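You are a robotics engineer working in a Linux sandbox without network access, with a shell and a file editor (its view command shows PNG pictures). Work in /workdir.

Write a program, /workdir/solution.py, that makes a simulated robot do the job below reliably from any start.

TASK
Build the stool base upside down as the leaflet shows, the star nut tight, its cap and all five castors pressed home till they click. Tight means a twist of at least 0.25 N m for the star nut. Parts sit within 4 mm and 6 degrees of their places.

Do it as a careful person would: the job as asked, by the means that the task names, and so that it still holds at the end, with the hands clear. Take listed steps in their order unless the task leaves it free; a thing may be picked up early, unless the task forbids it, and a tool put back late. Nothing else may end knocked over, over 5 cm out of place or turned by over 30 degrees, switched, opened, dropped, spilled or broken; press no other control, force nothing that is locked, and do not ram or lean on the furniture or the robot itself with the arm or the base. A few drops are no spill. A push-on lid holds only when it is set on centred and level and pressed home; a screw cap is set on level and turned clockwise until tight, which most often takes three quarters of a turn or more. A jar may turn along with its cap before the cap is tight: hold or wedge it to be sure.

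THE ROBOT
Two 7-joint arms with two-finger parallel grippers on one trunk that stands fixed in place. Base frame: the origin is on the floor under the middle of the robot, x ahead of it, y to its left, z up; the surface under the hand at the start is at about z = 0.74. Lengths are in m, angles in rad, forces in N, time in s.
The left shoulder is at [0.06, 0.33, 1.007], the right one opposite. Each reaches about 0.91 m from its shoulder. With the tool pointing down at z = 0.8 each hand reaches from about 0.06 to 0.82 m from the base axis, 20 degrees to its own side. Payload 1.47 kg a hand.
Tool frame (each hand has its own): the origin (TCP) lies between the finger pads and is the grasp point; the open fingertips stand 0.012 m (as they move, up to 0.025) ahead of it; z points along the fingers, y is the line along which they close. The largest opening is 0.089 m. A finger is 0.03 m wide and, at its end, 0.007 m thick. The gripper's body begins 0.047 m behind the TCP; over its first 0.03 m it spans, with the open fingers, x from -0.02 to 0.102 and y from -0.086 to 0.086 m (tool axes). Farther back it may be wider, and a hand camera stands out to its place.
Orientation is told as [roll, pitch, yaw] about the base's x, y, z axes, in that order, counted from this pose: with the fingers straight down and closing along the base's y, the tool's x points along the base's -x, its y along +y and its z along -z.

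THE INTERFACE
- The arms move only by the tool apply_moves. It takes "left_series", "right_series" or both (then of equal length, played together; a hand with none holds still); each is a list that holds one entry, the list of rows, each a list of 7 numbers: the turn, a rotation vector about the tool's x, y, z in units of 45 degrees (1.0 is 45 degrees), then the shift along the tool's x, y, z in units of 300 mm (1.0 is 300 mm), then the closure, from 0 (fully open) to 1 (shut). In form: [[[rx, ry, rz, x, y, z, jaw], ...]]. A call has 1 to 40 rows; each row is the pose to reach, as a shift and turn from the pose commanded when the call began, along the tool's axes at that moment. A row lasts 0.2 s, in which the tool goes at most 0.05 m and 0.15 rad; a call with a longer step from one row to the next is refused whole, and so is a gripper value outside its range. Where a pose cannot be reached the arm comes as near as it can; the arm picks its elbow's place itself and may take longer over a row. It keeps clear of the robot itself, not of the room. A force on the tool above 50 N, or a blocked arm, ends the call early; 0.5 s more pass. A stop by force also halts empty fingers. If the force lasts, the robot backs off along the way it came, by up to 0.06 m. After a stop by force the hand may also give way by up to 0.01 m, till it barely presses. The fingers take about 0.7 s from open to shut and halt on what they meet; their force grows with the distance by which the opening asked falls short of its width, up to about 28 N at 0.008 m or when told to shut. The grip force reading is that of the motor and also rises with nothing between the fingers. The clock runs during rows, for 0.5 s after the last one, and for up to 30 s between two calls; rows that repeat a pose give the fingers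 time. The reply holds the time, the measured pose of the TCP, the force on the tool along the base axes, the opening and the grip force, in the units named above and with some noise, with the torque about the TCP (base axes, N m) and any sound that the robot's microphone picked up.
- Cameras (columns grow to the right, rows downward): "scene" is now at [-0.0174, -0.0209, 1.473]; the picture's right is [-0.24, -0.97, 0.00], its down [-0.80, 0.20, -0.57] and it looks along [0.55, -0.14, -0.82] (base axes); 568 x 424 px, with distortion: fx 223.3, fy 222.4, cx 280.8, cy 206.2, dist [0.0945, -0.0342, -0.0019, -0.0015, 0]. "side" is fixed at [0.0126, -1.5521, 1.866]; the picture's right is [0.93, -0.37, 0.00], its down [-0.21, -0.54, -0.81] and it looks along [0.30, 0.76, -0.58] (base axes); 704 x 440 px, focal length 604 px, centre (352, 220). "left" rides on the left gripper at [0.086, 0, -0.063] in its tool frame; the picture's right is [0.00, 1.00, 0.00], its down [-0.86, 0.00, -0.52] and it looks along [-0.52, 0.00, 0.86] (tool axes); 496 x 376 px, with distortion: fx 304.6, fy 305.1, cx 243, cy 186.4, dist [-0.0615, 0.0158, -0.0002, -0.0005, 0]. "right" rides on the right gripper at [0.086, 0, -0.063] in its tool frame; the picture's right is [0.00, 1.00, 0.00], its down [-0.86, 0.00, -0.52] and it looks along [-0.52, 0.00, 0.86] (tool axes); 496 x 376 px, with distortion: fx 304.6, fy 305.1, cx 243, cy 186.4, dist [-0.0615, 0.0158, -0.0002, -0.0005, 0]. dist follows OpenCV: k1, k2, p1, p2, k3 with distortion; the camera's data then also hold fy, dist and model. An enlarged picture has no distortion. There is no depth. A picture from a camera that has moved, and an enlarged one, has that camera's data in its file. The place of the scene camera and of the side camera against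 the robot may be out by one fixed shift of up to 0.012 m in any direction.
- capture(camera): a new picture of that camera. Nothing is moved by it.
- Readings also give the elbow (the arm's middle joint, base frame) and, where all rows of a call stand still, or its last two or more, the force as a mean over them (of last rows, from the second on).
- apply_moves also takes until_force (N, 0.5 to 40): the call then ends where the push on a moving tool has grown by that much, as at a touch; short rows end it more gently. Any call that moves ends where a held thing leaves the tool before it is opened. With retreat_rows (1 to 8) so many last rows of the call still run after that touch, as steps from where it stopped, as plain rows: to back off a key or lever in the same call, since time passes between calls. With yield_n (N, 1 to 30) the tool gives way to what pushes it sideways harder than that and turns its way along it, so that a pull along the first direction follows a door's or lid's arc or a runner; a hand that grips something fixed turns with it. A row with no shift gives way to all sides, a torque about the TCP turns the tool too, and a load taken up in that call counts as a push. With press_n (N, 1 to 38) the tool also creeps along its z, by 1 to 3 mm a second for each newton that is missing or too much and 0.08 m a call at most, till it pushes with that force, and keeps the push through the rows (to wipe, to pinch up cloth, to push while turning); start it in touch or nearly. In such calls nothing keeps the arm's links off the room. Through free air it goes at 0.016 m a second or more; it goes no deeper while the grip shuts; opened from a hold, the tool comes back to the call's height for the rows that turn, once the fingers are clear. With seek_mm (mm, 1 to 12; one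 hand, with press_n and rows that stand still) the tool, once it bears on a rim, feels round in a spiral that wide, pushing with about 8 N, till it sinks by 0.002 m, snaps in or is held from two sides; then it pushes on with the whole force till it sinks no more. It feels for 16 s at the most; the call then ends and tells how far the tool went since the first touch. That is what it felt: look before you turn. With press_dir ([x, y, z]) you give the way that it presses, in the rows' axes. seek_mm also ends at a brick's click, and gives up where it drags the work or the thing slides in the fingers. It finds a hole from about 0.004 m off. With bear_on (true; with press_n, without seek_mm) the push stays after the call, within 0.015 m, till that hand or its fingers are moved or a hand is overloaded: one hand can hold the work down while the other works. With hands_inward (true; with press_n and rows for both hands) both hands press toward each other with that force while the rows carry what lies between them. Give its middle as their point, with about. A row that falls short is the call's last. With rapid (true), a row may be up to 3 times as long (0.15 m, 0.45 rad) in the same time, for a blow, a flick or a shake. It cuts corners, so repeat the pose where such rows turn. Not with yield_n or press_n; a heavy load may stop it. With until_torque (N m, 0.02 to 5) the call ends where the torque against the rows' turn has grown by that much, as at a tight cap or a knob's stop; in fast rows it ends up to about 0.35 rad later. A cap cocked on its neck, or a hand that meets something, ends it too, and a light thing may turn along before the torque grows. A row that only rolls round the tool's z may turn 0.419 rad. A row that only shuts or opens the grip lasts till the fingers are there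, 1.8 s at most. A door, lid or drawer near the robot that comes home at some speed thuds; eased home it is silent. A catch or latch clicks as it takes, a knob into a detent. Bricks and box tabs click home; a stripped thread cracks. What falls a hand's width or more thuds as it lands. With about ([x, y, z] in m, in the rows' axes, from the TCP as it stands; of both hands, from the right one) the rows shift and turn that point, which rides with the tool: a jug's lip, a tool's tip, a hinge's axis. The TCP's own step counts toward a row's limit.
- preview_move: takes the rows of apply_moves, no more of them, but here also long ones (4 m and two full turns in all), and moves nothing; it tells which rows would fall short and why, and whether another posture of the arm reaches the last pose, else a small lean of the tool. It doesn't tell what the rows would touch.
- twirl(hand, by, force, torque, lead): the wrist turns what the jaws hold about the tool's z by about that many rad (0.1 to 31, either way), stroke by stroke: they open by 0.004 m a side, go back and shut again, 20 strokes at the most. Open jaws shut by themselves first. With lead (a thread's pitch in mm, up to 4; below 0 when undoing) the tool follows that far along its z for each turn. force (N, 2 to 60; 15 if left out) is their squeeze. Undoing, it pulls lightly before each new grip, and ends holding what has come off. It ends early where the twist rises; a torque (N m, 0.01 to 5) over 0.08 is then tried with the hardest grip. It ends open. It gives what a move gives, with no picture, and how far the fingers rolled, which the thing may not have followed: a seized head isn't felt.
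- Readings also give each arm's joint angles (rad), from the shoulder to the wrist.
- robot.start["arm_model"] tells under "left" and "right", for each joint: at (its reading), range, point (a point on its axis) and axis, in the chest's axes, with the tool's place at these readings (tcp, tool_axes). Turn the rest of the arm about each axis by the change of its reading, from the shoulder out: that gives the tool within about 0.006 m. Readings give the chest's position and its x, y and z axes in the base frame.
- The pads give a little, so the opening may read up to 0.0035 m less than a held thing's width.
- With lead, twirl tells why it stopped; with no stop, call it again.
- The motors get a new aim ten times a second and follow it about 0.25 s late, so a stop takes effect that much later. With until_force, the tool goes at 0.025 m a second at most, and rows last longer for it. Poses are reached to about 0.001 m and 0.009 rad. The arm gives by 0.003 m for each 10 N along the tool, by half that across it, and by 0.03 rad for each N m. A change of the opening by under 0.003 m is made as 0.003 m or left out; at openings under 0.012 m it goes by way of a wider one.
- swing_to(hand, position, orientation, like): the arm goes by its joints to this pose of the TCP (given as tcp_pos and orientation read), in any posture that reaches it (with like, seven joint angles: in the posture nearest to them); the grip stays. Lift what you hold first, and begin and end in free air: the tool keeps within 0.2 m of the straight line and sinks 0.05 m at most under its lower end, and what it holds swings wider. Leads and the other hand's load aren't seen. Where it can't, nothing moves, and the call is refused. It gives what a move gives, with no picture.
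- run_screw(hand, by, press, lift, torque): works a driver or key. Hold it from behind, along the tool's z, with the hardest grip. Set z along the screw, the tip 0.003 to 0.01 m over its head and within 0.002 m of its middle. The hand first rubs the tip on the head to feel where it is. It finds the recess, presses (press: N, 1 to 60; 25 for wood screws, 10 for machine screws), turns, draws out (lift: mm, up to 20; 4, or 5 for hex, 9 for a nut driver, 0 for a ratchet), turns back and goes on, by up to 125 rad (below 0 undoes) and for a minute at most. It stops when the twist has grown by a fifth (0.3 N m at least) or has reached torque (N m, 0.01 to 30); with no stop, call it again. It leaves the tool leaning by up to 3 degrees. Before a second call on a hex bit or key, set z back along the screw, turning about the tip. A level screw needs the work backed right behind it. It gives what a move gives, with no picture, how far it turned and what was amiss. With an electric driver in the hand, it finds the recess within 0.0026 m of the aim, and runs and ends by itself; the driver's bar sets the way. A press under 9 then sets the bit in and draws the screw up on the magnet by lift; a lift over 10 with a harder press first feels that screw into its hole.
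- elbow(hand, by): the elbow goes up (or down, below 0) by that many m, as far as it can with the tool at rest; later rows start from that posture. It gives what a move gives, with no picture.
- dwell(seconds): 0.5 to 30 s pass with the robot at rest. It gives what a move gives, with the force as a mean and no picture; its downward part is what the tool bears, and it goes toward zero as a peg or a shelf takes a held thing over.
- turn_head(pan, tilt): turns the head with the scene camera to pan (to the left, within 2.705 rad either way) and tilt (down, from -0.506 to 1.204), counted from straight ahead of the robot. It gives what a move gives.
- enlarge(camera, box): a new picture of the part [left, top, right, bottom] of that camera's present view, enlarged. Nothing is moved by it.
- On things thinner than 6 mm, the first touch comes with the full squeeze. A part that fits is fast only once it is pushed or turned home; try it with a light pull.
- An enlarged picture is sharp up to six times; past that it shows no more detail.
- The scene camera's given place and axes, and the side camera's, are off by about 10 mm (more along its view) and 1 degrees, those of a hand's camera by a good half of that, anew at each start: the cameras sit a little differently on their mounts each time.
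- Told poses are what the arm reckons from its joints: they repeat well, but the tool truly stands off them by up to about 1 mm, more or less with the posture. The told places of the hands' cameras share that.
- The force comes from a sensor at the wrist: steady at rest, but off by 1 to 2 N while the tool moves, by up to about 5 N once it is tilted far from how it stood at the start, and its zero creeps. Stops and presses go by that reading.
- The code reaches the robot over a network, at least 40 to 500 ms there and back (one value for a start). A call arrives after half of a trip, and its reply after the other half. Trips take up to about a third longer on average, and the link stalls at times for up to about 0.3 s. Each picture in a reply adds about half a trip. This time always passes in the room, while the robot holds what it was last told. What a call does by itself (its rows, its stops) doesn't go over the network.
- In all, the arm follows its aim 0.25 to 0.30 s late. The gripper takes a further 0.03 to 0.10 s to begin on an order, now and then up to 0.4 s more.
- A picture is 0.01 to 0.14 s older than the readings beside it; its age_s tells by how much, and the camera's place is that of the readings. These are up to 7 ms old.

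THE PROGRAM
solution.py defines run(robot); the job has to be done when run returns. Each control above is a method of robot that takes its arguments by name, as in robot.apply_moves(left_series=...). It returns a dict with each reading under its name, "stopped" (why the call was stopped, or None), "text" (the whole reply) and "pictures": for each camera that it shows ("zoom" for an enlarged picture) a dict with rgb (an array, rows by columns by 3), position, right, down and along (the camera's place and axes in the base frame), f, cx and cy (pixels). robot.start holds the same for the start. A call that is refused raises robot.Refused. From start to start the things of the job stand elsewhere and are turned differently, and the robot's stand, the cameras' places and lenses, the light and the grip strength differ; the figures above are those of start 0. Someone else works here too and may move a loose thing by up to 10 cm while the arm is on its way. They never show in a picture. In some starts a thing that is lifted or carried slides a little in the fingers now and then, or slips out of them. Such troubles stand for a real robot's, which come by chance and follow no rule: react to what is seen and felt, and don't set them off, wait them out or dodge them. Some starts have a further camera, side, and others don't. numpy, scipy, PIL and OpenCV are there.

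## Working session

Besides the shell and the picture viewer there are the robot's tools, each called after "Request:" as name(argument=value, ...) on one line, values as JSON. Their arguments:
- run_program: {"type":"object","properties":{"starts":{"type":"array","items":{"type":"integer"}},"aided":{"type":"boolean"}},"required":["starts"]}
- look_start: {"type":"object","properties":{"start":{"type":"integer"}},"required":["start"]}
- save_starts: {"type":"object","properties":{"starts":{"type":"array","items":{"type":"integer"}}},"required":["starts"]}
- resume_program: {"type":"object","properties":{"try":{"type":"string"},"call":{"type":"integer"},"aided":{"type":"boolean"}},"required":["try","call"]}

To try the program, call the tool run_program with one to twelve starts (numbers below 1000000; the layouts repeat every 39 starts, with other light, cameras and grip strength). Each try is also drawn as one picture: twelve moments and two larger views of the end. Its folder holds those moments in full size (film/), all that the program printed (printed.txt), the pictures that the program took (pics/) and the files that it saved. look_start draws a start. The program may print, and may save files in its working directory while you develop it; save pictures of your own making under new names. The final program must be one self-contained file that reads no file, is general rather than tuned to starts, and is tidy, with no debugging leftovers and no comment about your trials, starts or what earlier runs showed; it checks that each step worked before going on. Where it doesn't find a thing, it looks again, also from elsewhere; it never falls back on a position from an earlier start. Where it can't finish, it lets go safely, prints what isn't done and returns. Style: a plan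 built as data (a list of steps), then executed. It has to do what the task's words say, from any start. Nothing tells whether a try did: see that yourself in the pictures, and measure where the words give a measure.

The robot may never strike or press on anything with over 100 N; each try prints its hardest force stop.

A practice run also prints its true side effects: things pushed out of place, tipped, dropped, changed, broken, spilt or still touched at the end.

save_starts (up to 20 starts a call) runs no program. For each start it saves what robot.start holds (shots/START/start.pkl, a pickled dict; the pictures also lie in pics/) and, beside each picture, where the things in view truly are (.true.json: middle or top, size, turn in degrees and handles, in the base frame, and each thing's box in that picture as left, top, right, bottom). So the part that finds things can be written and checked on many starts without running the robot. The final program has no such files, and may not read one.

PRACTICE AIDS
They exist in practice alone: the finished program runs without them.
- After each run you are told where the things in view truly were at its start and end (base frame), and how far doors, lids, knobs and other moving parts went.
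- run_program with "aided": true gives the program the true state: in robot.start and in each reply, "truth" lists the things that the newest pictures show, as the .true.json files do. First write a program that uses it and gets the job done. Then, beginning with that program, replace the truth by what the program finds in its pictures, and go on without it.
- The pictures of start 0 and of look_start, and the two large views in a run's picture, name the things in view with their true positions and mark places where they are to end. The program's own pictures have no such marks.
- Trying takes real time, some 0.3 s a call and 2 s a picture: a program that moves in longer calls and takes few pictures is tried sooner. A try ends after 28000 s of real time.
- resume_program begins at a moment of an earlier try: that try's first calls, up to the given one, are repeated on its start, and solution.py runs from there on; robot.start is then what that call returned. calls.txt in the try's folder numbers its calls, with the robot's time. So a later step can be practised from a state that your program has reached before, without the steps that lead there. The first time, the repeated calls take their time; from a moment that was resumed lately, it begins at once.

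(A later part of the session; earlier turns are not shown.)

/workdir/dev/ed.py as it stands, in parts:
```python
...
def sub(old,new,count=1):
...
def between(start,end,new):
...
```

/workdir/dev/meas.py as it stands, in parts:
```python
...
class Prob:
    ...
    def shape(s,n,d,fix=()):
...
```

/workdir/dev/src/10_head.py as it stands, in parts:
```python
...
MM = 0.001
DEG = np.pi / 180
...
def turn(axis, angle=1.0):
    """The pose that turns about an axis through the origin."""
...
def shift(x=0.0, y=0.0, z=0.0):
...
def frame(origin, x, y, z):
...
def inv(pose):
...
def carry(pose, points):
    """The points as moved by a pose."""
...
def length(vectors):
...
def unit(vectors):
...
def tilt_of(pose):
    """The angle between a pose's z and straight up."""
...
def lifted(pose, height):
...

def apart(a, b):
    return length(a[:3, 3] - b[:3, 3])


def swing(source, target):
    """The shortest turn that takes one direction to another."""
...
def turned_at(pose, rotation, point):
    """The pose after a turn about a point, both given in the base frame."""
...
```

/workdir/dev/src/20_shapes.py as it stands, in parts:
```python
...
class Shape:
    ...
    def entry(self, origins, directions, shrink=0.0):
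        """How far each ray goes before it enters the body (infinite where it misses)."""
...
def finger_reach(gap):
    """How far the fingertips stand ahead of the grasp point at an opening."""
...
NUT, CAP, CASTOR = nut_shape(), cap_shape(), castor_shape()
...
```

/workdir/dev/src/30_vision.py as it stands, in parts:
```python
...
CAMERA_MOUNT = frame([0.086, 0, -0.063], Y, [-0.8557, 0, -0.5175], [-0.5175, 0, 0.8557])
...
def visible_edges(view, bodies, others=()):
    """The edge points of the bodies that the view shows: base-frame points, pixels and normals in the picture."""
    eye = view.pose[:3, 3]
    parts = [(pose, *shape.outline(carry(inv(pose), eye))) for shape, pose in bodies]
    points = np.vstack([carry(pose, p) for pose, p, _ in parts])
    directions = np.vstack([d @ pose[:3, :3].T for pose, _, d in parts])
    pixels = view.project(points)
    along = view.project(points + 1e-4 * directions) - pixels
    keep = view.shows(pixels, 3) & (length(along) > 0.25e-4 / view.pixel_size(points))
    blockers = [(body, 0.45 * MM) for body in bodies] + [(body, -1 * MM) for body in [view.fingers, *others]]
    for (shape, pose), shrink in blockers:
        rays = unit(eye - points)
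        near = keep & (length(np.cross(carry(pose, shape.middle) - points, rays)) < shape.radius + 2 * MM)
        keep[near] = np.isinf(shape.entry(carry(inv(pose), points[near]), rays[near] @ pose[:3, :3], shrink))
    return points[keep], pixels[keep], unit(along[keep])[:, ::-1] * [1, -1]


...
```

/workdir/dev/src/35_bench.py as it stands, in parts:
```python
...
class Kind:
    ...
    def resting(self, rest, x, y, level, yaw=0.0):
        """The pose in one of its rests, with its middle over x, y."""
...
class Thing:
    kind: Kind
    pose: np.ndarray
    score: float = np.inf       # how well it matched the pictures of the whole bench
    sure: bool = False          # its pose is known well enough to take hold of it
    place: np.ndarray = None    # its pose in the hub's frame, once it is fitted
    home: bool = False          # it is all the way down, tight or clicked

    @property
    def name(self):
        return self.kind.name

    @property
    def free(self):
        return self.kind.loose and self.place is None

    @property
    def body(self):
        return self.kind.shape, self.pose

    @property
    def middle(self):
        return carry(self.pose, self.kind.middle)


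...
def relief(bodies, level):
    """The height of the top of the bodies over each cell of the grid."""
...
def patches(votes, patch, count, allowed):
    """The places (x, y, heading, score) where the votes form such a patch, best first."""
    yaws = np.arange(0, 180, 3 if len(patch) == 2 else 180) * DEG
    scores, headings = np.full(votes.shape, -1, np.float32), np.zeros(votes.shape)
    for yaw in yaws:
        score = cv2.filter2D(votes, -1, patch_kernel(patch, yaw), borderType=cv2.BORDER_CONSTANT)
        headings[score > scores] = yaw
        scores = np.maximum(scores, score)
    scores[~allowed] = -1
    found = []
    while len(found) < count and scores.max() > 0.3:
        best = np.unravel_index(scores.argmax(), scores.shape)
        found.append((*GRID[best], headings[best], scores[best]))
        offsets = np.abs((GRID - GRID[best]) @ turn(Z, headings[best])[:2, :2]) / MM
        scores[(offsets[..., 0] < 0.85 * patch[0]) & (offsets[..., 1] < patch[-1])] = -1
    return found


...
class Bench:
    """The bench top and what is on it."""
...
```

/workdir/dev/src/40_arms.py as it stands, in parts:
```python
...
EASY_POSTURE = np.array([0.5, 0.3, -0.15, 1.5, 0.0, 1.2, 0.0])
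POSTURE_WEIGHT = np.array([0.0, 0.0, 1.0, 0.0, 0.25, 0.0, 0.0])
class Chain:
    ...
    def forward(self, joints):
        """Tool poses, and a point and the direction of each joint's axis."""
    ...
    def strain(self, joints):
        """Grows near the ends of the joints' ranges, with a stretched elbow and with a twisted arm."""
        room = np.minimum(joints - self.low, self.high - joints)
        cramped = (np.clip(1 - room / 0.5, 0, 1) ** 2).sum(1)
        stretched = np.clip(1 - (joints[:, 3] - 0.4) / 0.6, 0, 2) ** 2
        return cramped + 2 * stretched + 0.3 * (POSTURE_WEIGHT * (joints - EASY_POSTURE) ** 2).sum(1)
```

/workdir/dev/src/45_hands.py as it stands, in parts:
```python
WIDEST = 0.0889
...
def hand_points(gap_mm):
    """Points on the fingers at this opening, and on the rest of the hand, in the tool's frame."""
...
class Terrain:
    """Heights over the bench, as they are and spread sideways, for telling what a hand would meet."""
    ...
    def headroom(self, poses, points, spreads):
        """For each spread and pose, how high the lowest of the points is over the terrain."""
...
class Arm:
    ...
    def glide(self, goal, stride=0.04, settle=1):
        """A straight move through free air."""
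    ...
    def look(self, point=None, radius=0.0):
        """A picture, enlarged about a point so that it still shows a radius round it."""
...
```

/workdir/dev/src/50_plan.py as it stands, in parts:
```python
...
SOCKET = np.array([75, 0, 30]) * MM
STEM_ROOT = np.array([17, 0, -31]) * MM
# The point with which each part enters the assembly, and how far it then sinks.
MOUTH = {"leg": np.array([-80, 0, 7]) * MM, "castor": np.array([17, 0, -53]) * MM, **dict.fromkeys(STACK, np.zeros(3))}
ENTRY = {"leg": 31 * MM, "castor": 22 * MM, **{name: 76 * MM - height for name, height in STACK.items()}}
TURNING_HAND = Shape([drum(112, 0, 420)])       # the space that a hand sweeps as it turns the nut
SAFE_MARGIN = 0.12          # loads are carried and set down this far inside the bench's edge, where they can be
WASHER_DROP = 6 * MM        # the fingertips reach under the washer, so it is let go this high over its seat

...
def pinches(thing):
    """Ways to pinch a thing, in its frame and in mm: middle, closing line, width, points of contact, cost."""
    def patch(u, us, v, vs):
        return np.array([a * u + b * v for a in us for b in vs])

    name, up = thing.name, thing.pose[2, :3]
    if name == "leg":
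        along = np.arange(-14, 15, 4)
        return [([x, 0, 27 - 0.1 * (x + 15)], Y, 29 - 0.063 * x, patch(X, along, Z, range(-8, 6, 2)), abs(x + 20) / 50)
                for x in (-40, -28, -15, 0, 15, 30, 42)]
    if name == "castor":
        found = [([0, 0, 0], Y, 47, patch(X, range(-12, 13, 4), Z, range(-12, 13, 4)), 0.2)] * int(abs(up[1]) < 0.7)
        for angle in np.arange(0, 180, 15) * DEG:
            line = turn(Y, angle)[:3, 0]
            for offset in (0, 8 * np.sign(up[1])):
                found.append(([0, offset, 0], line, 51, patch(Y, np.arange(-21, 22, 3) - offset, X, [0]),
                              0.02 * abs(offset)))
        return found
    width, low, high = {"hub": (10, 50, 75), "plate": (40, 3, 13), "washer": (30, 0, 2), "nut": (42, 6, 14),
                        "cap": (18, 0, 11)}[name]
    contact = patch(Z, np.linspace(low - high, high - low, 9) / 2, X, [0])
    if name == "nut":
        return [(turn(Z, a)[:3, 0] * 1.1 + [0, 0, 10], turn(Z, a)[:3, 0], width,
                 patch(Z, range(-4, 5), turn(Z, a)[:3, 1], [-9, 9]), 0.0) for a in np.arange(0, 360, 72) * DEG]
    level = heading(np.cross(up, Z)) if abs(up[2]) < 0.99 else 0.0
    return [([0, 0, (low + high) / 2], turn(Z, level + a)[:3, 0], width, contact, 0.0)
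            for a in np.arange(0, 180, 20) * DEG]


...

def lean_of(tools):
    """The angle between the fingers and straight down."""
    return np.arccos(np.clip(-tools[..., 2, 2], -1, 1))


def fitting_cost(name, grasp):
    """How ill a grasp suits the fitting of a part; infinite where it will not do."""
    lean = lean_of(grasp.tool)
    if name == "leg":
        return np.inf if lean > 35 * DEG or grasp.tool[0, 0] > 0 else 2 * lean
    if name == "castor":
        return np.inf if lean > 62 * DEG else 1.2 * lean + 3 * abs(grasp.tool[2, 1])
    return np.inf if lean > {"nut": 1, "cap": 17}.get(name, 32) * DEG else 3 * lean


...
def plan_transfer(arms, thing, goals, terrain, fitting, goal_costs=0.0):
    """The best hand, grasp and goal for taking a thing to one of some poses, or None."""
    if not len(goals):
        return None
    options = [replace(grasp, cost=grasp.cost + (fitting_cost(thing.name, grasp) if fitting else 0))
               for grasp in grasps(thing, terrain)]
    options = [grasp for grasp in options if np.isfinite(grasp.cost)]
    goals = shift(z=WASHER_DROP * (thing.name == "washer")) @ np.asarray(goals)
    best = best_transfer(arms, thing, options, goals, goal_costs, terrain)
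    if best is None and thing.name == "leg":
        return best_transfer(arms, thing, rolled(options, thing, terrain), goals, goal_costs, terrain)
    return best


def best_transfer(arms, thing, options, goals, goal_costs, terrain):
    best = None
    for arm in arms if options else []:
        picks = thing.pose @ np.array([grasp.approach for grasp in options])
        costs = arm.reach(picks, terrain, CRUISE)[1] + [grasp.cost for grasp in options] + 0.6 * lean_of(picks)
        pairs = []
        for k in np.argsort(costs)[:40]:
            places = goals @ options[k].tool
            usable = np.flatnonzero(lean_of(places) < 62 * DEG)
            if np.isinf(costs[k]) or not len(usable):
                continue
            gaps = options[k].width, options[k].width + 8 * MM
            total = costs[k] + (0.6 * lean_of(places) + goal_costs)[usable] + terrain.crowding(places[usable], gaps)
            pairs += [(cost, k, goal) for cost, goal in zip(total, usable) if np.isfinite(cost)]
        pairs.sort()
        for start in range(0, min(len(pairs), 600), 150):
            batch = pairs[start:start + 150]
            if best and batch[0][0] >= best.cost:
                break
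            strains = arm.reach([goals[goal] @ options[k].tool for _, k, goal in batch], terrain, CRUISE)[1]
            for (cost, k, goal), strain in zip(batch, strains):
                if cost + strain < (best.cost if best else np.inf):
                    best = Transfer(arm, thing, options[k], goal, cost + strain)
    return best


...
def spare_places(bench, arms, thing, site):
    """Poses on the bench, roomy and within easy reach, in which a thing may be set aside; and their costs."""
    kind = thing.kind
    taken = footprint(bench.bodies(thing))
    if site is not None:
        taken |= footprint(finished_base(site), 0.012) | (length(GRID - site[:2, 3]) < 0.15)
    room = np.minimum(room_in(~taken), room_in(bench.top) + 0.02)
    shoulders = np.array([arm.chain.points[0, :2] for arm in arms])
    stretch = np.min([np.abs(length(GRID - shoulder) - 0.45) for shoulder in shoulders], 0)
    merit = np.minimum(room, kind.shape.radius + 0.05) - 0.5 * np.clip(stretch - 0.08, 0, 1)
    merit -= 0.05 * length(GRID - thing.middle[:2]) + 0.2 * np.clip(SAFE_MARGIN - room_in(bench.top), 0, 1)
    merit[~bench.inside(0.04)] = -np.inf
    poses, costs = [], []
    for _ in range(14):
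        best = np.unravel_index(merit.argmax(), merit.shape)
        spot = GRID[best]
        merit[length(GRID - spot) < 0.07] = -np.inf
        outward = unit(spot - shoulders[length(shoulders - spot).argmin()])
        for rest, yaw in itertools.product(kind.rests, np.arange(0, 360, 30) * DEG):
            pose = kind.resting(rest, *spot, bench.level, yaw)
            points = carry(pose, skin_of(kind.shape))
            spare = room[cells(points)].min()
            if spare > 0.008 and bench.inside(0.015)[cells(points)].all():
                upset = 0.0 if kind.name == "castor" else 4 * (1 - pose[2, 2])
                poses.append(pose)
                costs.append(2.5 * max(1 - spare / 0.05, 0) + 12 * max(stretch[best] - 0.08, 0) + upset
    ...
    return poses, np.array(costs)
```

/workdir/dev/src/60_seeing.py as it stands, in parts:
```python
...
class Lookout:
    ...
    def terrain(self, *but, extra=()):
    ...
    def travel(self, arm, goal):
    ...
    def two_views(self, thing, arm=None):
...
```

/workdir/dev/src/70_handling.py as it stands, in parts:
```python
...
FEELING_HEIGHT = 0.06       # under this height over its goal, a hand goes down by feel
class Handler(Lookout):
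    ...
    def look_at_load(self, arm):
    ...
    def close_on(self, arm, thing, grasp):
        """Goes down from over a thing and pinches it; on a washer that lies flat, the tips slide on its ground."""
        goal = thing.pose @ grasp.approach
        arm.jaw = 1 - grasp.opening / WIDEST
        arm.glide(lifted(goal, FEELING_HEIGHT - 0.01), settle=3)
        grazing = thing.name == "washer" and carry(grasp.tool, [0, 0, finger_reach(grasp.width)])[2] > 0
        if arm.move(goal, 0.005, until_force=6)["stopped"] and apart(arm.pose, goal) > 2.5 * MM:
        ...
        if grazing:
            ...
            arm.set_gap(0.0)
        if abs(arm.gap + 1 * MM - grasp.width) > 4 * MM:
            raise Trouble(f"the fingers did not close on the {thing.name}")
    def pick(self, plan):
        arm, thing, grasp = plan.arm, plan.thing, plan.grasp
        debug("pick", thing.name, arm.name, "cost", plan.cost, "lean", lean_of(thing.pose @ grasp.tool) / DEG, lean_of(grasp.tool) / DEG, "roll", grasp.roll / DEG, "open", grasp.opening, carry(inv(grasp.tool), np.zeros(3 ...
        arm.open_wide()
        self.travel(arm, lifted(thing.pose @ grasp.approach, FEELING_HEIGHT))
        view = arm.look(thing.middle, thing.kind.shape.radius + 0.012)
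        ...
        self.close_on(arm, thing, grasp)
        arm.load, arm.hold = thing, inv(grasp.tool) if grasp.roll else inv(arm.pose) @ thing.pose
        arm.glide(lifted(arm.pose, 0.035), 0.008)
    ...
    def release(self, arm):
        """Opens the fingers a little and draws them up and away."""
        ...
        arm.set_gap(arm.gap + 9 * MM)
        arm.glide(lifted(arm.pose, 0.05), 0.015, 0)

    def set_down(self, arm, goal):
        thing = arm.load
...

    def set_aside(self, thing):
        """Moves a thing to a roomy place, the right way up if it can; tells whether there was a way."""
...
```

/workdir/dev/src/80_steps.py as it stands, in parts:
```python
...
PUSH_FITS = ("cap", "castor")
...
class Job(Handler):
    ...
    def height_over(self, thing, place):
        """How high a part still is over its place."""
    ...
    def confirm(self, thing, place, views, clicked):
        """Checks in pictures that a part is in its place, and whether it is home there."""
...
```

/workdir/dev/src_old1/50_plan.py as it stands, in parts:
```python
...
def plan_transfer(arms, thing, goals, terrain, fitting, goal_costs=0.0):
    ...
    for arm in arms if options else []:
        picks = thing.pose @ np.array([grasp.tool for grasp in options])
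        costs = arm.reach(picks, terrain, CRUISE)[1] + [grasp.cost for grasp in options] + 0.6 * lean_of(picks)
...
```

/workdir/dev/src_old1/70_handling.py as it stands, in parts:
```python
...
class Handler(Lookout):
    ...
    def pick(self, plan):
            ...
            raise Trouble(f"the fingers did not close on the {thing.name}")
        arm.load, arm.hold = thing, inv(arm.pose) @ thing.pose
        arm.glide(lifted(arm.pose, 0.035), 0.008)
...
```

```bash
cd /workdir/dev; cat src/80_steps.py src/90_run.py; cat ed.py dv.py lg.py x_castor.py
```

```text
# ---------------------------------------------------------------------------------------------- steps

PUSH_FITS = ("cap", "castor")
NUT_PITCH = 1.5             # mm
NUT_TWIST = 0.45            # N m; the job asks for 0.25 at least


class Job(Handler):
    """The steps of the work."""

    def __init__(self, robot):
        super().__init__(robot)
        self.under_way = None       # the part that is being fitted, and its place

    def make_room(self):
        """One move toward a clear site with the hub in its middle."""
        bench, hub = self.bench, self.bench.hub
        self.make_sure(hub)
        if self.site is None:
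            self.site = choose_site(bench, self.arms)
        arrived = apart(self.site, hub.pose) < 0.008 and tilt_of(hub.pose) < 2 * DEG
        hindrances = [thing for thing in in_the_way(bench, self.site) if thing.name != "leg"]
        hindrances += [] if arrived else in_the_way(bench, self.site, hub_only=True)
        if hindrances:
            self.shift_away(hindrances[0])
        elif arrived:
            hub.place = np.eye(4)
        else:
            goals = [self.site @ turn(Z, 72 * DEG * k) for k in range(5)]
            plan = plan_transfer(self.arms, hub, goals, self.terrain(hub), False)
            if plan is None:
                return self.shift_away(hub)
            self.pick(plan)
            self.set_down(plan.arm, goals[plan.goal])
            self.make_sure(hub, plan.arm)

    def blockers(self, place, *but):
        """The loose things that lie where a leg in this place would be."""
        ground = footprint([(LEG, self.bench.hub.pose @ place)], 0.006)
        return [thing for thing in self.bench.things
                if thing.free and thing not in but and (ground & footprint([thing.body])).any()]

    def plan_fitting(self, thing):
        """The best transfer of a part to a place in the assembly, and that place."""
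        bench = self.bench
        places = [place for place in places_for(thing.name, bench) if thing.name != "leg" or not self.blockers(place, thing)]
        plan = plan_transfer(self.arms, thing, [bench.hub.pose @ place for place in places], self.terrain(thing), True)
        debug("plan", thing.name, thing.middle, plan and plan.cost)
        return (plan, places[plan.goal]) if plan else None

    def choose_part(self, name):
        """The transfer and the place for the next part of a kind, after clearing the way as needed."""
        bench = self.bench
        for _ in range(14):
            parts = sorted((thing for thing in bench.all(name) if thing.free), key=lambda thing: apart(thing.pose, bench.hub.pose))
            if not parts:
                raise Trouble(f"no {name} was found")
            choices = []
            for part in parts:
                choices += filter(None, [self.plan_fitting(part)])
                if choices and choices[-1][0].cost < (4.5 if name == "castor" else 3):
                    break
            plan, place = min(choices, key=lambda choice: choice[0].cost, default=(None, None))
            part = plan.thing if plan else parts[0]
            if not part.sure:
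                self.make_sure(part, plan and plan.arm)
            elif plan:
                return plan, place
            else:
                blockers = [self.blockers(place) for place in places_for(name, bench)] if name == "leg" else []
                self.shift_away(min(blockers, key=len)[0] if blockers and all(blockers) else part)
        raise Trouble(f"no {name} could be brought into a fit grip")

    def line_up(self, arm, place):
        """Corrects the load over its place in the assembly, till it is 2 mm from entering; returns that place."""
        thing, hub = arm.load, self.bench.hub
        mouth, entry = MOUTH[thing.name], ENTRY[thing.name]
        for height in (0.008, 0.002, 0.002, 0.002):
            view = arm.look(carry(hub.pose @ place, mouth) + [0, 0, entry], 0.09 if thing.name in ("plate", "castor") else 0.05)
            self.see_load(arm, view)
            if thing.name == "castor":
                place = self.see_socket(place, view, side_on=True)
            else:
                self.see_core(view)
            if thing.name != "leg":
                place = spun_like(place, inv(hub.pose) @ thing.pose, mouth)
            goal = lifted(hub.pose @ place, entry + height)
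            miss = carry(thing.pose, mouth) - carry(goal, mouth)
            debug("line up", (miss * 1000).round(2), (difference(goal, thing.pose)[3:] / DEG).round(2))
            if length(miss[:2]) < 0.5 * MM and abs(miss[2]) < 1 * MM and length(difference(goal, thing.pose)[3:]) < 1 * DEG:
                break
            arm.glide(goal @ inv(arm.hold), 0.01, 2)
        return place

    def height_over(self, thing, place):
        """How high a part still is over its place."""
        return (carry(thing.pose, MOUTH[thing.name]) - carry(self.bench.hub.pose @ place, MOUTH[thing.name]))[2]

    def lower(self, arm, place):
        """Lets the load down toward its place till it bears on something; tells whether it has gone in."""
        thing = arm.load
        beyond = 1 * MM - WASHER_DROP if thing.name == "washer" else 2 * MM
        arm.move(lifted(arm.pose, -self.height_over(thing, place) - beyond), 0.002, until_force=4)
        debug("short", self.height_over(thing, place))
        return self.height_over(thing, place) < {"leg": 2, "plate": 2, "washer": 8, "nut": 15, "cap": 4.5, "castor": 17}[thing.name] * MM

    def insert(self, arm, place):
        """Lets the load into its place, feeling for the way in where it bears on a rim; returns that place."""
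        thing = arm.load
        self.travel(arm, lifted(self.bench.hub.pose @ place @ inv(arm.hold), ENTRY[thing.name] + 0.02))
        for _ in range(3):
            place = self.line_up(arm, place)
            arm.sounds = ""
            if self.lower(arm, place):
                return place
            arm.press(12, 4, seek_mm=4)
            if arm.clicked or self.lower(arm, place):
                return place
            arm.glide(lifted(arm.pose, ENTRY[thing.name] + 0.015 - self.height_over(thing, place)), 0.005)
        raise Trouble(f"the {thing.name} did not go in")

    def fit_part(self, name):
        """Brings one part into the assembly, or presses down one that is in but not home."""
        for thing in self.bench.fitted(name):
            if not thing.home:
                return self.press_down(thing)
        plan, place = self.choose_part(name)
        arm, thing = plan.arm, plan.thing
        if name == "castor":
            for view in self.close_views(arm, carry(self.bench.hub.pose @ place, STEM_ROOT), 0.03, 1):
                place = self.see_socket(place, view, side_on=False)
        self.pick(plan)
        self.under_way = thing, place
        place = self.insert(arm, place)
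        for force in (18, 28, 38) if name in PUSH_FITS else ():
            if arm.clicked or self.height_over(thing, place) < -3 * MM:
                break
            arm.press(force, 5)
            debug("short", self.height_over(thing, place))
        self.release(arm)
        self.confirm(thing, place, [arm.look(thing.middle, thing.kind.shape.radius + 0.02)], arm.clicked)
        self.under_way = None

    def confirm(self, thing, place, views, clicked):
        """Checks in pictures that a part is in its place, and whether it is home there."""
        if not self.see_seat(thing, place, views):
            raise Trouble(f"the {thing.name} is not seen in its place")
        down = self.height_over(thing, place) < 3.3 * MM
        thing.home = down and thing.name != "nut" and (clicked or thing.name not in PUSH_FITS)
        if thing.home:
            thing.place = place if thing.name == "leg" else spun_like(place, thing.place, MOUTH[thing.name])
            thing.pose = self.bench.hub.pose @ thing.place
        if thing.home and thing.name == "leg":
            self.see_leg(thing, views)
        debug_state(self, thing.name + "_done")

    def press_down(self, thing):
        """Presses on a fitted part from above with the fingertips; plate and washer are pressed beside the stud."""
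        gap = 0.016 if thing.name in ("plate", "washer") else 0.0
        spot = {"leg": [-45, 0, 35.2], "castor": [6, 0, 25], "plate": [0, 0, 13], "washer": [0, 0, 2], "cap": [0, 0, 12]}
        point = carry(thing.pose, np.multiply(spot[thing.name], MM)) + (finger_reach(gap) + 0.03) * Z
        yaws = np.arange(0, 360, 30 if thing.kind.period == 0 else 180) * DEG + heading(thing.pose[:3, 0])
        tools = np.array([tool_at(point, yaw, lean * DEG) for yaw in yaws for lean in (0, 12, 24)])
        terrain = self.terrain()
        costs = [arm.reach(tools, terrain, 0.03)[1] + terrain.crowding(tools, [gap]) + 4 * lean_of(tools) for arm in self.arms]
        hand, best = np.unravel_index(np.argmin(costs), np.shape(costs))
        if np.isinf(np.min(costs)):
            raise Trouble(f"no hand gets over the {thing.name}")
        arm, tool = self.arms[hand], tools[best]
        tool = shift(*finger_reach(gap) * (-Z - tool[:3, 2])) @ tool
        self.travel(arm, tool)
        arm.set_gap(gap)
        arm.sounds = ""
        if not arm.move(lifted(tool, -0.04), 0.003, until_force=3)["stopped"]:
            raise Trouble(f"the fingers did not meet the {thing.name}")
        for force in (24, 38) if thing.name in PUSH_FITS else (12,):
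            if not arm.clicked:
                arm.press(force, 6)
        arm.glide(lifted(arm.pose, 0.04), 0.01)
        place = home_place(thing)
        self.under_way, thing.place = (thing, place), None
        self.confirm(thing, place, self.two_views(thing, arm), clicked=True)
        self.under_way = None
        if not thing.home:
            thing.place, thing.sure = (thing.place, True) if thing.name in PUSH_FITS else (None, False)
            raise Trouble(f"the {thing.name} does not go home")

    def tighten(self):
        """One hand holds a leg while the other screws the nut down till it is tight."""
        bench = self.bench
        nut = bench.fitted("nut")[0]
        place = home_place(nut)
        turner, yaw, leg, grasp = plan_tightening(bench, self.arms)
        holder = self.other(turner)
        for arm in self.arms:
            arm.open_wide()

        def over_nut(height, yaw):
            return tool_at(bench.hub.pose[:3, 3] * [1, 1, 0] + (nut.pose[2, 3] + finger_reach(0.042) + 2.5 * MM + height) * Z, yaw)

        def see_nut():
            view = turner.look(nut.middle, 0.06)
            self.see_core(view)
            if not self.see_seat(nut, place, [view]):
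                raise Trouble("the nut is not seen on the stud")
            return self.height_over(nut, place)

        self.travel(turner, over_nut(0.03, yaw))
        around = self.terrain(extra=[(TURNING_HAND, bench.hub.pose)])
        holder.travel(lifted(leg.pose @ grasp.tool, FEELING_HEIGHT), bench, around)
        self.see_leg(leg, [holder.look(leg.middle, 0.1)])
        self.close_on(holder, leg, grasp)
        height, tight = see_nut(), False
        for _ in range(5):
            turner.jaw = 1 - 0.056 / WIDEST
            yaw = heading(turner.pose[:3, 0])
            turner.glide(over_nut(0.02, yaw), 0.02, 3)
            if turner.move(over_nut(0, yaw), 0.004, until_force=6)["stopped"]:
                raise Trouble("the fingers met something on their way down to the nut")
            angle = min(31.0, 2 * np.pi * (max(height, 0) / MM / NUT_PITCH + 1))
            reply = turner.call("twirl", hand=turner.name, by=float(angle), force=15, torque=NUT_TWIST, lead=NUT_PITCH)
            turner.jaw = 1 - turner.gap / WIDEST
            turner.move(lifted(turner.pose, 0.03), 0.01)
            turner.unwind()
            height = see_nut()
            if "torque asked" in (reply["stopped"] or ""):
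                tight = height < 3 * MM
                break
        self.release(holder)
        holder.travel(holder.rest, bench, around)
        if not tight:
            raise Trouble("the nut did not come down tight")
        nut.home = True
        debug_state(self, "tight")

    def recover(self):
        """Frees the hands and finds everything anew, also a part that may have come to rest in its place."""
        self.free_hands()
        if not self.calibrated:
            return
        bench, views = self.bench, self.photograph_bench()
        if bench.fitted("hub"):
            self.find_base(views)
        if self.under_way:
            (thing, place), self.under_way = self.under_way, None
            thing.pose, thing.place = bench.hub.pose @ place, None
            self.see_seat(thing, place, self.two_views(thing))
        self.site = bench.hub.pose if bench.fitted("leg") else None
        self.take_stock(views, bench.assembly() if bench.fitted("leg") else [])


# ----------------------------------------------------------------------------------------------- plan

@dataclass(frozen=True)
class Step:
    title: str
    action: callable        # does the step, or one part of it
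    done: callable          # tells whether all of it is done


def all_home(name):
    return lambda job: sum(thing.home for thing in job.bench.fitted(name)) == KINDS[name].count


def fit_one(name):
    return lambda job: job.fit_part(name)


PLAN = [
    Step("find the parts", Job.get_bearings, lambda job: job.calibrated),
    Step("set the hub where the base has room", Job.make_room, lambda job: bool(job.bench.fitted("hub"))),
    Step("drop the five legs into the hub", fit_one("leg"), all_home("leg")),
    Step("lay the clamp plate over the stud", fit_one("plate"), all_home("plate")),
    Step("lay the washer on the plate", fit_one("washer"), all_home("washer")),
    Step("set the star nut on the stud", fit_one("nut"), lambda job: bool(job.bench.fitted("nut"))),
    Step("screw the star nut tight", Job.tighten, all_home("nut")),
    Step("press the cap home", fit_one("cap"), all_home("cap")),
    Step("press the five castors home", fit_one("castor"), all_home("castor")),
]
MOST_TROUBLES = 5       # in a row
MOST_ACTIONS = 80


def execute(job):
    """Works through the plan, and takes up again a step that failed; returns the steps that are left."""
    troubles, shaken = 0, False
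    for _ in range(MOST_ACTIONS):
        step = next((step for step in PLAN if not step.done(job)), None)
        if step is None or troubles > MOST_TROUBLES:
            break
        try:
            if shaken:
                job.recover()
                shaken = False
            else:
                debug_state(job, step.title.replace(" ", "_")[:16])
                step.action(job)
                troubles = 0
        except Trouble as trouble:
            print(f"{step.title}: {trouble}")
            debug("TROUBLE", step.title, trouble)
            troubles, shaken = troubles + 1, True
    return [step for step in PLAN if not step.done(job)]


def withdraw(job):
    """Leaves both hands empty and clear of the work."""
    for _ in range(3):
        try:
            job.free_hands()
            for arm in job.arms:
                job.park(arm)
            return
        except Trouble as trouble:
            print(f"withdrawing: {trouble}")


def run(robot):
    job = debug_start(robot)
    try:
        left = execute(job)
        debug_state(job, "end")
        withdraw(job)
        print("not done: " + "; ".join(step.title for step in left) if left else "all steps are done")
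    except Exception:
        import traceback; debug(traceback.format_exc()); print(traceback.format_exc()[-500:])
import glob
def sub(old,new,count=1):
    hits=[f for f in sorted(glob.glob('/workdir/dev/src/*.py')) if old in open(f).read()]
    assert len(hits)==1,(len(hits),old[:80])
    s=open(hits[0]).read()
    assert count==0 or s.count(old)==count,(s.count(old),old[:80])
    open(hits[0],'w').write(s.replace(old,new))
def between(start,end,new):
    hits=[f for f in sorted(glob.glob('/workdir/dev/src/*.py')) if start in open(f).read()]
    assert len(hits)==1,(len(hits),start)
    s=open(hits[0]).read();a=s.index(start);b=s.index(end,a+1) if end else len(s)
    open(hits[0],'w').write(s[:a]+new+s[b:])
import glob,pickle,time,os
for _f in sorted(glob.glob('/workdir/dev/src/*.py')): exec(compile(open(_f).read(),_f,'exec'))
from mont import mont
def pk(f,lens,gap=0.0889):
    z=pickle.load(open(f,'rb'));v=View(z['pictures']['zoom'],lens,gap);v.truth=z.get('truth',[]);return v
def overlay(v,bodies,others=(),s=1,gamma=0.7,crop=None):
    im=(255*(v.rgb[:,:,::-1]/255)**gamma).astype(np.uint8).copy()
    if s!=1: im=cv2.resize(im,None,fx=s,fy=s,interpolation=cv2.INTER_CUBIC)
    px=np.zeros((0,2))
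    if bodies:
        _,px,_=visible_edges(v,bodies,others)
        for p in px: cv2.circle(im,tuple((((p+.5)*s-.5)*16).astype(int)),8,(0,255,0),-1,cv2.LINE_AA,4)
    if crop and len(px):
        c=(px.min(0)+px.max(0))/2*s;r=max((px.max(0)-px.min(0))*[1,1.32])*s*crop/2
        im=cv2.getRectSubPix(im,(int(2*r),int(2*r/1.32)),tuple(map(float,c)))
    return im
def vv(run,n):
    z=pickle.load(open(f'{run}/v{n:04d}.pkl','rb'));p=dict(z['picture']);p['rgb']=cv2.imdecode(p['rgb'],1)
    v=View(p,Lens([z.get('offset',np.zeros(6))],z['error'],z['hue']),z['gap']);v.truth=z['truth'];v.number=n;v.hand=z['hand'];return v
def show(run,ns,cols=3,w=496,s=1,gamma=0.7,raw=False):
    ims=[]
    for n in ns:
        v=vv(run,n);bodies=[];others=[]
        for f in sorted(glob.glob(f'{run}/f{n:04d}_*.pkl')):
            z=pickle.load(open(f,'rb'));bodies+=[(KINDS[a].shape,p) for a,p in z['bodies']]
        im=overlay(v,[] if raw else bodies,s=s,gamma=gamma);cv2.putText(im,str(n),(3,14),0,0.5,(0,255,255),1);ims.append(im)
    mont(ims,cols,w=w)
import sys,glob,re,os
run=sys.argv[1]
if not os.path.isdir(run): run=sorted(glob.glob(f'/workdir/runs/*{run}'))[-1]
a=int(sys.argv[2]) if len(sys.argv)>2 else 0; b=int(sys.argv[3]) if len(sys.argv)>3 else 10**9
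mode=sys.argv[4] if len(sys.argv)>4 else 'n'   # a: all calls, n: only notable calls
n=0
for l in open(run+'/log.txt'):
    l=l.rstrip(); m=re.match(r'\s+#(\d+)',l)
    if m: n=int(m.group(1))
    if not a<=n<=b: continue
    if m:
        if mode!='a' and not ('{' in l or 'stopped' in l or "['" in l or '["' in l): continue
        l=l.strip().replace('the force on the tool changed by as much as was asked; the commanded pose now lies on the row\'s line, as ','').replace(', ',' ')
        l=re.sub(r"'press_dir': \[.*?\]",'',l)
    print(re.sub(r' +',' ',l)[:int(os.environ.get('W',230))])
PLAN[3:8] = []
```

```bash
cd /workdir/runs; for d in 015_*; do echo $d $(stat -c %y $(ls -tr $d/v*.pkl | head -1) | cut -c12-19) $(stat -c %y $d/log.txt | cut -c12-19) $(grep STATE $d/log.txt | tail -1) $(grep -o 't=[0-9.]*' $d/log.txt | tail -1); done; cat ../dev/t_ref.py; du -sh /workdir/runs; df -h /workdir | tail -1
```

```text
015_start39 15:06:40 15:30:27 STATE 564 end real 1433 t=1070.4
015_start42 15:07:14 15:22:07 STATE 348 end real 894 t=738.0
015_start44 15:07:14 15:28:55 STATE 381 end real 1303 t=881.7
015_start45 15:06:39 15:29:26 STATE 378 end real 1371 t=883.8
015_start48 15:06:43 15:26:16 STATE 464 end real 1184 t=881.4
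015_start50 15:06:42 15:26:00 STATE 346 end real 1168 t=721.5
from dv import *
import re,sys
np.set_printoptions(precision=2,suppress=True,linewidth=200)
st=pickle.load(open('/workdir/shots/0/start.pkl','rb'));C={h[0]:Chain(st,h) for h in HANDS}
for f in sorted(glob.glob('/workdir/runs/'+sys.argv[1]+'*/log.txt')):
    L=open(f).read().split('\n');last=None
    for i,l in enumerate(L):
        if l.startswith('refused'):
            nxt=next(x for x in L[i:] if re.match(r'\s+#\d+ t=',x));h=nxt.split()[2]
            a,b=[np.array(x.split(),float) for x in re.findall(r'\[(.*?)\]',l)]
            key=(l.split()[1],a.round(0).tolist())
            if key==last: continue
            last=key
            P,pts,_=C[h].forward(np.array([a,b]));way=C[h].forward(np.linspace(a,b,30))[0][:,:3,3]
            d=unit(way[-1]-way[0]);off=length(np.cross(way-way[0],d)).max()
            print(f[14:25],h,l.split()[1:3],'tcp',P[0,:3,3],P[1,:3,3],'wrist',pts[0,5],pts[1,5],'dq',b-a,'off',off.round(2),'sink',(min(way[0,2],way[-1,2])-way[:,2].min()).round(2))
1.1G	/workdir/runs
/dev/vda        252G  2.6G   79G   4% /
```

```bash
cd /workdir/dev; python3 t_ref.py 015 2>&1 | cut -c1-220 | head -40
```

```text
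015_start39 r ['0', '0'] tcp [0.53 0.2  0.91] [0.46 0.29 0.87] wrist [0.35 0.02 0.97] [0.32 0.21 1.07] dq [ 0.26  0.29 -0.1  -0.84 -0.53  1.35 -1.8 ] off 0.02 sink 0.02
015_start39 r ['0', '0.09'] tcp [0.53 0.2  0.99] [0.46 0.29 0.96] wrist [0.35 0.03 1.05] [0.31 0.22 1.16] dq [ 0.19  0.4  -0.02 -0.96 -0.53  1.35 -1.86] off 0.02 sink 0.02
015_start39 r ['0', '0.04'] tcp [ 0.42 -0.62  0.91] [0.72 0.06 0.94] wrist [ 0.55 -0.6   1.13] [0.52 0.04 1.1 ] dq [ 1.22  0.19 -0.1  -0.21 -0.4  -1.06 -4.48] off 0.16 sink 0.02
015_start48 r ['0', '0.09'] tcp [ 0.46 -0.19  0.96] [0.31 0.13 0.99] wrist [ 0.51 -0.24  1.21] [ 0.25 -0.12  1.05] dq [ 0.77 -0.26 -0.09  0.84 -0.93 -2.13 -0.17] off 0.13 sink 0.05
015_start48 r ['1', '0'] tcp [ 0.42 -0.3   1.08] [0.31 0.13 0.9 ] wrist [ 0.34 -0.31  1.33] [ 0.23 -0.11  0.96] dq [ 0.78  0.67  0.    0.56 -0.32 -2.28 -0.02] off 0.16 sink 0.0
015_start48 r ['1', '0'] tcp [ 0.42 -0.3   1.08] [0.31 0.13 0.9 ] wrist [ 0.34 -0.31  1.33] [ 0.23 -0.11  0.96] dq [ 0.77  0.67  0.01  0.56 -0.32 -2.28  1.57] off 0.16 sink 0.0
015_start48 r ['1', '0'] tcp [ 0.42 -0.3   1.08] [0.31 0.13 0.9 ] wrist [ 0.34 -0.31  1.33] [ 0.23 -0.11  0.96] dq [ 0.79  0.67 -0.    0.56 -0.33 -2.28 -1.62] off 0.16 sink 0.0
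015_start50 l ['0', '0'] tcp [ 0.6  -0.03  0.87] [0.28 0.56 1.06] wrist [0.54 0.01 1.12] [0.15 0.48 1.27] dq [-1.29 -1.56 -0.13  1.24 -0.06 -0.    2.18] off 0.18 sink 0.0
```

```bash
cd /workdir/dev; rm -rf src_old1; cp -r src src_old3; cat > e1.py <<'EOF'
from ed import *
# (a)
sub("""        keep[near] = np.isinf(shape.entry(carry(inv(pose), points[near]), rays[near] @ pose[:3, :3], shrink))
""","""        free = shape.entry(carry(inv(pose), points[near]), rays[near] @ pose[:3, :3], shrink)
        keep[near] = free > length(eye - points[near])
""")
# (b)
sub("""        return np.inf if lean > 62 * DEG else 1.2 * lean + 3 * abs(grasp.tool[2, 1])
""","""        sight = unit(carry(grasp.tool, CAMERA_MOUNT[:3, 3]) - MOUTH[name])
        beside_stem = MOUTH[name] + 6 * MM * unit(sight * [1, 1, 0]) + 8 * MM * Z
        hidden = np.isfinite(CASTOR.entry(beside_stem[None], sight[None], -1 * MM)[0]) or sight[2] < 0.2
        return np.inf if lean > 62 * DEG or hidden else 1.2 * lean + 3 * abs(grasp.tool[2, 1])
""")
# (c)
sub("STEM_ROOT = np.array([17, 0, -31]) * MM","STEM_ROOT = np.array([17, 0, -33]) * MM")
sub('"castor": 22 * MM, **{name','"castor": 20 * MM, **{name')
sub('"cap": 4.5, "castor": 17}','"cap": 4.5, "castor": 15}')
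# (d)
sub("""    home: bool = False          # it is all the way down, tight or clicked
""","""    clicked: bool = False       # it was heard to click, or has had the firmest push
    home: bool = False          # it is all the way down, tight or clicked
""")
sub("""        self.release(arm)
        self.confirm(thing, place, [arm.look(thing.middle, thing.kind.shape.radius + 0.02)], arm.clicked)
""","""        thing.clicked = arm.clicked
        self.release(arm)
        self.confirm(thing, place, [arm.look(thing.middle, thing.kind.shape.radius + 0.02)])
""")
sub("def confirm(self, thing, place, views, clicked):","def confirm(self, thing, place, views):")
sub("""        down = self.height_over(thing, place) < 3.3 * MM
        thing.home = down and thing.name != "nut" and (clicked or thing.name not in PUSH_FITS)
""","""        height = self.height_over(thing, place)
        thing.home = thing.clicked and height < 5 * MM if thing.name in PUSH_FITS else thing.name != "nut" and height < 3.3 * MM
""")
sub("""        self.under_way, thing.place = (thing, place), None
        self.confirm(thing, place, self.two_views(thing, arm), clicked=True)
""","""        self.under_way, thing.place, thing.clicked = (thing, place), None, True
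        self.confirm(thing, place, self.two_views(thing, arm))
""")
# (f)
sub("""        \"\"\"Grows near the ends of the joints' ranges, with a stretched elbow and with a twisted arm.\"\"\"
""","""        \"\"\"Grows near the ends of the joints' ranges, with a stretched or twisted arm and with the wrist at the trunk.\"\"\"
""")
sub("""        return cramped + 2 * stretched + 0.3 * (POSTURE_WEIGHT * (joints - EASY_POSTURE) ** 2).sum(1)
""","""        twisted = (POSTURE_WEIGHT * (joints - EASY_POSTURE) ** 2).sum(1)
        hugged = np.clip((0.36 - length(self.forward(joints)[1][:, 5, :2])) / 0.1, 0, 2) ** 2
        return cramped + 2 * stretched + 0.3 * twisted + 3 * hugged
""")
# (e) geometry
sub("""def apart(a, b):""",'''def way_out(tools):
    """The direction in which fingers leave what lies between them: as near to straight up as their pads allow."""
    return unit(Z - tools[..., :3, 1] * tools[..., 2:3, 1])


def backed(tool, distance):
    return shift(*distance * way_out(tool)) @ tool


def apart(a, b):''')
sub("""        along = np.arange(-14, 15, 4)
        return [([x, 0, 27 - 0.1 * (x + 15)], Y, 29 - 0.063 * x, patch(X, along, Z, range(-8, 6, 2)), abs(x + 20) / 50)
                for x in (-40, -28, -15, 0, 15, 30, 42)]
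""","""        found = []
        for x in (-40, -28, -15, 0, 15, 30, 42):
            width, height, cost = 29 - 0.063 * x, 31.3 - 0.0965 * x, abs(x + 20) / 50
            found += [([x, 0, height - 5.5 if up[2] > 0 else 9], Y, width, patch(X, range(-14, 15, 4), Z, range(-7, 7, 2)), cost),
                      ([x, 6 * np.sign(up[1]), height / 2 + 0.5], Z, height + 1, patch(X, range(-14, 15, 4), Y, range(-7, 7, 2)), cost)]
        return found
""")
between("@dataclass\nclass Grasp:","def lean_of(tools):",'''@dataclass
class Grasp:
    tool: np.ndarray        # the tool's pose in the thing's frame
    width: float
    opening: float
    cost: float


def hand_poses(thing, middle, line, width, contact):
    """Tool poses, in a thing's frame, that lay the pads on a pinch; and their costs."""
    up = thing.pose[2, :3]
    down = unit(line * (line @ up) - up)
    if thing.kind.period < 360 and abs(up[2]) > 0.7 and abs(line[2]) < 0.01:
        down = -np.sign(up[2]) * Z
    tools, costs = [], []
    for sign, lean in itertools.product((1, -1), (0, 15, -15, 30, -30, 45, -45, 55, -55)):
        axes = frame(np.multiply(middle, MM), np.cross(sign * line, down), sign * line, down) @ turn(Y, lean * DEG)
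        local = contact @ axes[:3, :3]
        for depth, side in itertools.product((0, 2, 3.5, 5, 8, 12, 17), (0, 6, -6, 12, -12) if lean else (0,)):
            held = ((local[:, 2] < depth - 0.5) & (np.abs(local[:, 0] + side) < 14.5)).mean()
            if held > (0.2 if thing.name == "washer" else 0.35) and depth < local[:, 2].max() + 7:
                tools.append(axes @ shift(-side * MM, 0, depth * MM - finger_reach(width * MM)))
                costs.append(2 * (1 - held) + 0.02 * abs(side) + 0.4 / (depth + 1))
    return np.array(tools), np.array(costs)


def grasps(thing, terrain):
    """The grasps of a thing that are clear of it and of all else, also on the hand's way to them."""
    found, own = [], Terrain(Bench(0.0))
    for middle, line, width, contact, cost in pinches(thing):
        slope = abs(line @ thing.pose[2, :3])
        if slope > (0.73 if thing.name == "leg" else 0.25):
            continue
        tools, costs = hand_poses(thing, middle, line, width, contact)
        if not len(tools):
            continue
        poses = thing.pose @ tools
        squared = turned_at(thing.pose, swing(way_out(poses[0]), Z), thing.middle)
        own.maps[0] = relief([(thing.kind.shape, squared)], 0.0)
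        best, openings = np.full(len(tools), np.inf), np.zeros(len(tools))
        for spare, extra in ((14, 0.0), (7, 0.5)):
            gaps = (width + 5) * MM, (width + spare) * MM
            fingers = np.vstack([points for gap in gaps for points in hand_points(round(gap / MM))])
            crowding = extra + terrain.crowding(poses, gaps)
            if slope > 0.1:
                crowding = np.maximum(crowding, terrain.crowding(shift(*0.025 * way_out(poses[0])) @ poses, gaps))
            crowding[own.headroom(squared @ tools, fingers, (0,))[0] < 0.5 * MM] = np.inf
            openings[crowding < best] = gaps[1]
            best = np.minimum(best, crowding)
        costs, taken = costs + best + cost + 3 * slope, set()
        for k in np.argsort(costs):
            key = tuple(tools[k][:3, :3].round(2).ravel())
            if np.isfinite(costs[k]) and key not in taken:
                taken.add(key)
                found.append(Grasp(tools[k], width * MM, openings[k], costs[k]))
    return found


def rolled(options, leg, terrain):
    """Grasps over a leg's edges, for where it lies too far off for the hand to stand square over it."""
    found = [Grasp(turned_at(grasp.tool, turn(X, roll * DEG), carry(grasp.tool, [0, 0, 0.015])),
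                   grasp.width + 0.14 * abs(roll) * MM, grasp.width + 26 * MM, grasp.cost + abs(roll) / 8)
             for grasp in options for roll in (10, -10, 17, -17, 24, -24)]
    return [grasp for grasp in found
            if np.isfinite(terrain.crowding([leg.pose @ grasp.tool], (grasp.width + 5 * MM, grasp.opening))[0])]


''')
sub("""    if best is None and thing.name == "leg":""","""    if best is None and thing.name == "leg" and not fitting:""")
sub("np.array([grasp.approach for grasp in options])","np.array([grasp.tool for grasp in options])")
sub("""            usable = np.flatnonzero(lean_of(places) < 62 * DEG)
""","""            usable = np.flatnonzero(lean_of(places) < MOST_LEAN)
""")
sub("""WASHER_DROP = 6 * MM ""","""MOST_LEAN = 65 * DEG        # of the fingers, from straight down
TIPPED = 27 * DEG           # a leg that is let go this far off a rest falls into it
WASHER_DROP = 6 * MM """)
sub("""        for rest, yaw in itertools.product(kind.rests, np.arange(0, 360, 30) * DEG):
            pose = kind.resting(rest, *spot, bench.level, yaw)
""","""        for (rest, drop), yaw in itertools.product(rests, np.arange(0, 360, 30) * DEG):
            pose = kind.resting(rest, *spot, bench.level + drop, yaw)
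""")
sub("""    poses, costs = [], []
    for _ in range(14):
""","""    rests = [(rest, 0.0) for rest in kind.rests]
    if kind.name == "leg" and tilt_of(thing.pose) > 45 * DEG:
        rests += [(turn(X, sign * (angle + TIPPED)), 5 * MM) for sign in (1, -1) for angle in (0, 90 * DEG)]
    poses, costs = [], []
    for _ in range(14):
""")
# handling
sub("""        goal = thing.pose @ grasp.approach
        arm.jaw = 1 - grasp.opening / WIDEST
        arm.glide(lifted(goal, FEELING_HEIGHT - 0.01), settle=3)
""","""        goal = thing.pose @ grasp.tool
        arm.jaw = 1 - grasp.opening / WIDEST
        arm.glide(backed(goal, FEELING_HEIGHT - 0.01), settle=3)
""")
sub("if abs(arm.gap + 1 * MM - grasp.width) > 4 * MM:","if abs(arm.gap + 1 * MM - grasp.width) > 5 * MM:")
sub(', "roll", grasp.roll / DEG, "open"',', "slope", (thing.pose @ grasp.tool)[2, 1], "open"')
sub("self.travel(arm, lifted(thing.pose @ grasp.approach, FEELING_HEIGHT))","self.travel(arm, backed(thing.pose @ grasp.tool, FEELING_HEIGHT))")
sub("arm.load, arm.hold = thing, inv(grasp.tool) if grasp.roll else inv(arm.pose) @ thing.pose","arm.load, arm.hold = thing, inv(arm.pose) @ thing.pose")
sub("""        arm.glide(lifted(arm.pose, 0.05), 0.015, 0)

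    def set_down""","""        arm.glide(backed(arm.pose, 0.05), 0.015, 0)

    def set_down""")
between("    def set_down(self, arm, goal):","    def set_aside(self",'''    def set_down(self, arm, goal, anyhow=False):
        """Lowers the load by feel and lets go of it; anyhow, also where it bears on something too early."""
        thing = arm.load
        self.travel(arm, lifted(goal @ inv(arm.hold), FEELING_HEIGHT))
        with suppress(Trouble):
            self.look_at_load(arm)
        goal = shift(*(carry(goal, thing.kind.middle) - thing.middle) * [1, 1, 0]) @ thing.pose if anyhow else goal
        ...

''')
EOF
grep -n "approach\|\.roll" src/*.py | head -20
```

```text
src/50_plan.py:78:    def approach(self):
src/50_plan.py:79:        return turned_at(self.tool, turn(X, self.roll), [0, 0, 0.022])
src/50_plan.py:130:            if np.isfinite(terrain.crowding([leg.pose @ grasp.approach], (grasp.width + 5 * MM, grasp.opening))[0])]
src/50_plan.py:174:        picks = thing.pose @ np.array([grasp.approach for grasp in options])
src/70_handling.py:20:        goal = thing.pose @ grasp.approach
src/70_handling.py:37:        debug("pick", thing.name, arm.name, "cost", plan.cost, "lean", lean_of(thing.pose @ grasp.tool) / DEG, lean_of(grasp.tool) / DEG, "roll", grasp.roll / DEG, "open", grasp.opening, carry(inv(grasp.tool), np.zeros(3)))
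src/70_handling.py:39:        self.travel(arm, lifted(thing.pose @ grasp.approach, FEELING_HEIGHT))
src/70_handling.py:48:        arm.load, arm.hold = thing, inv(grasp.tool) if grasp.roll else inv(arm.pose) @ thing.pose
```

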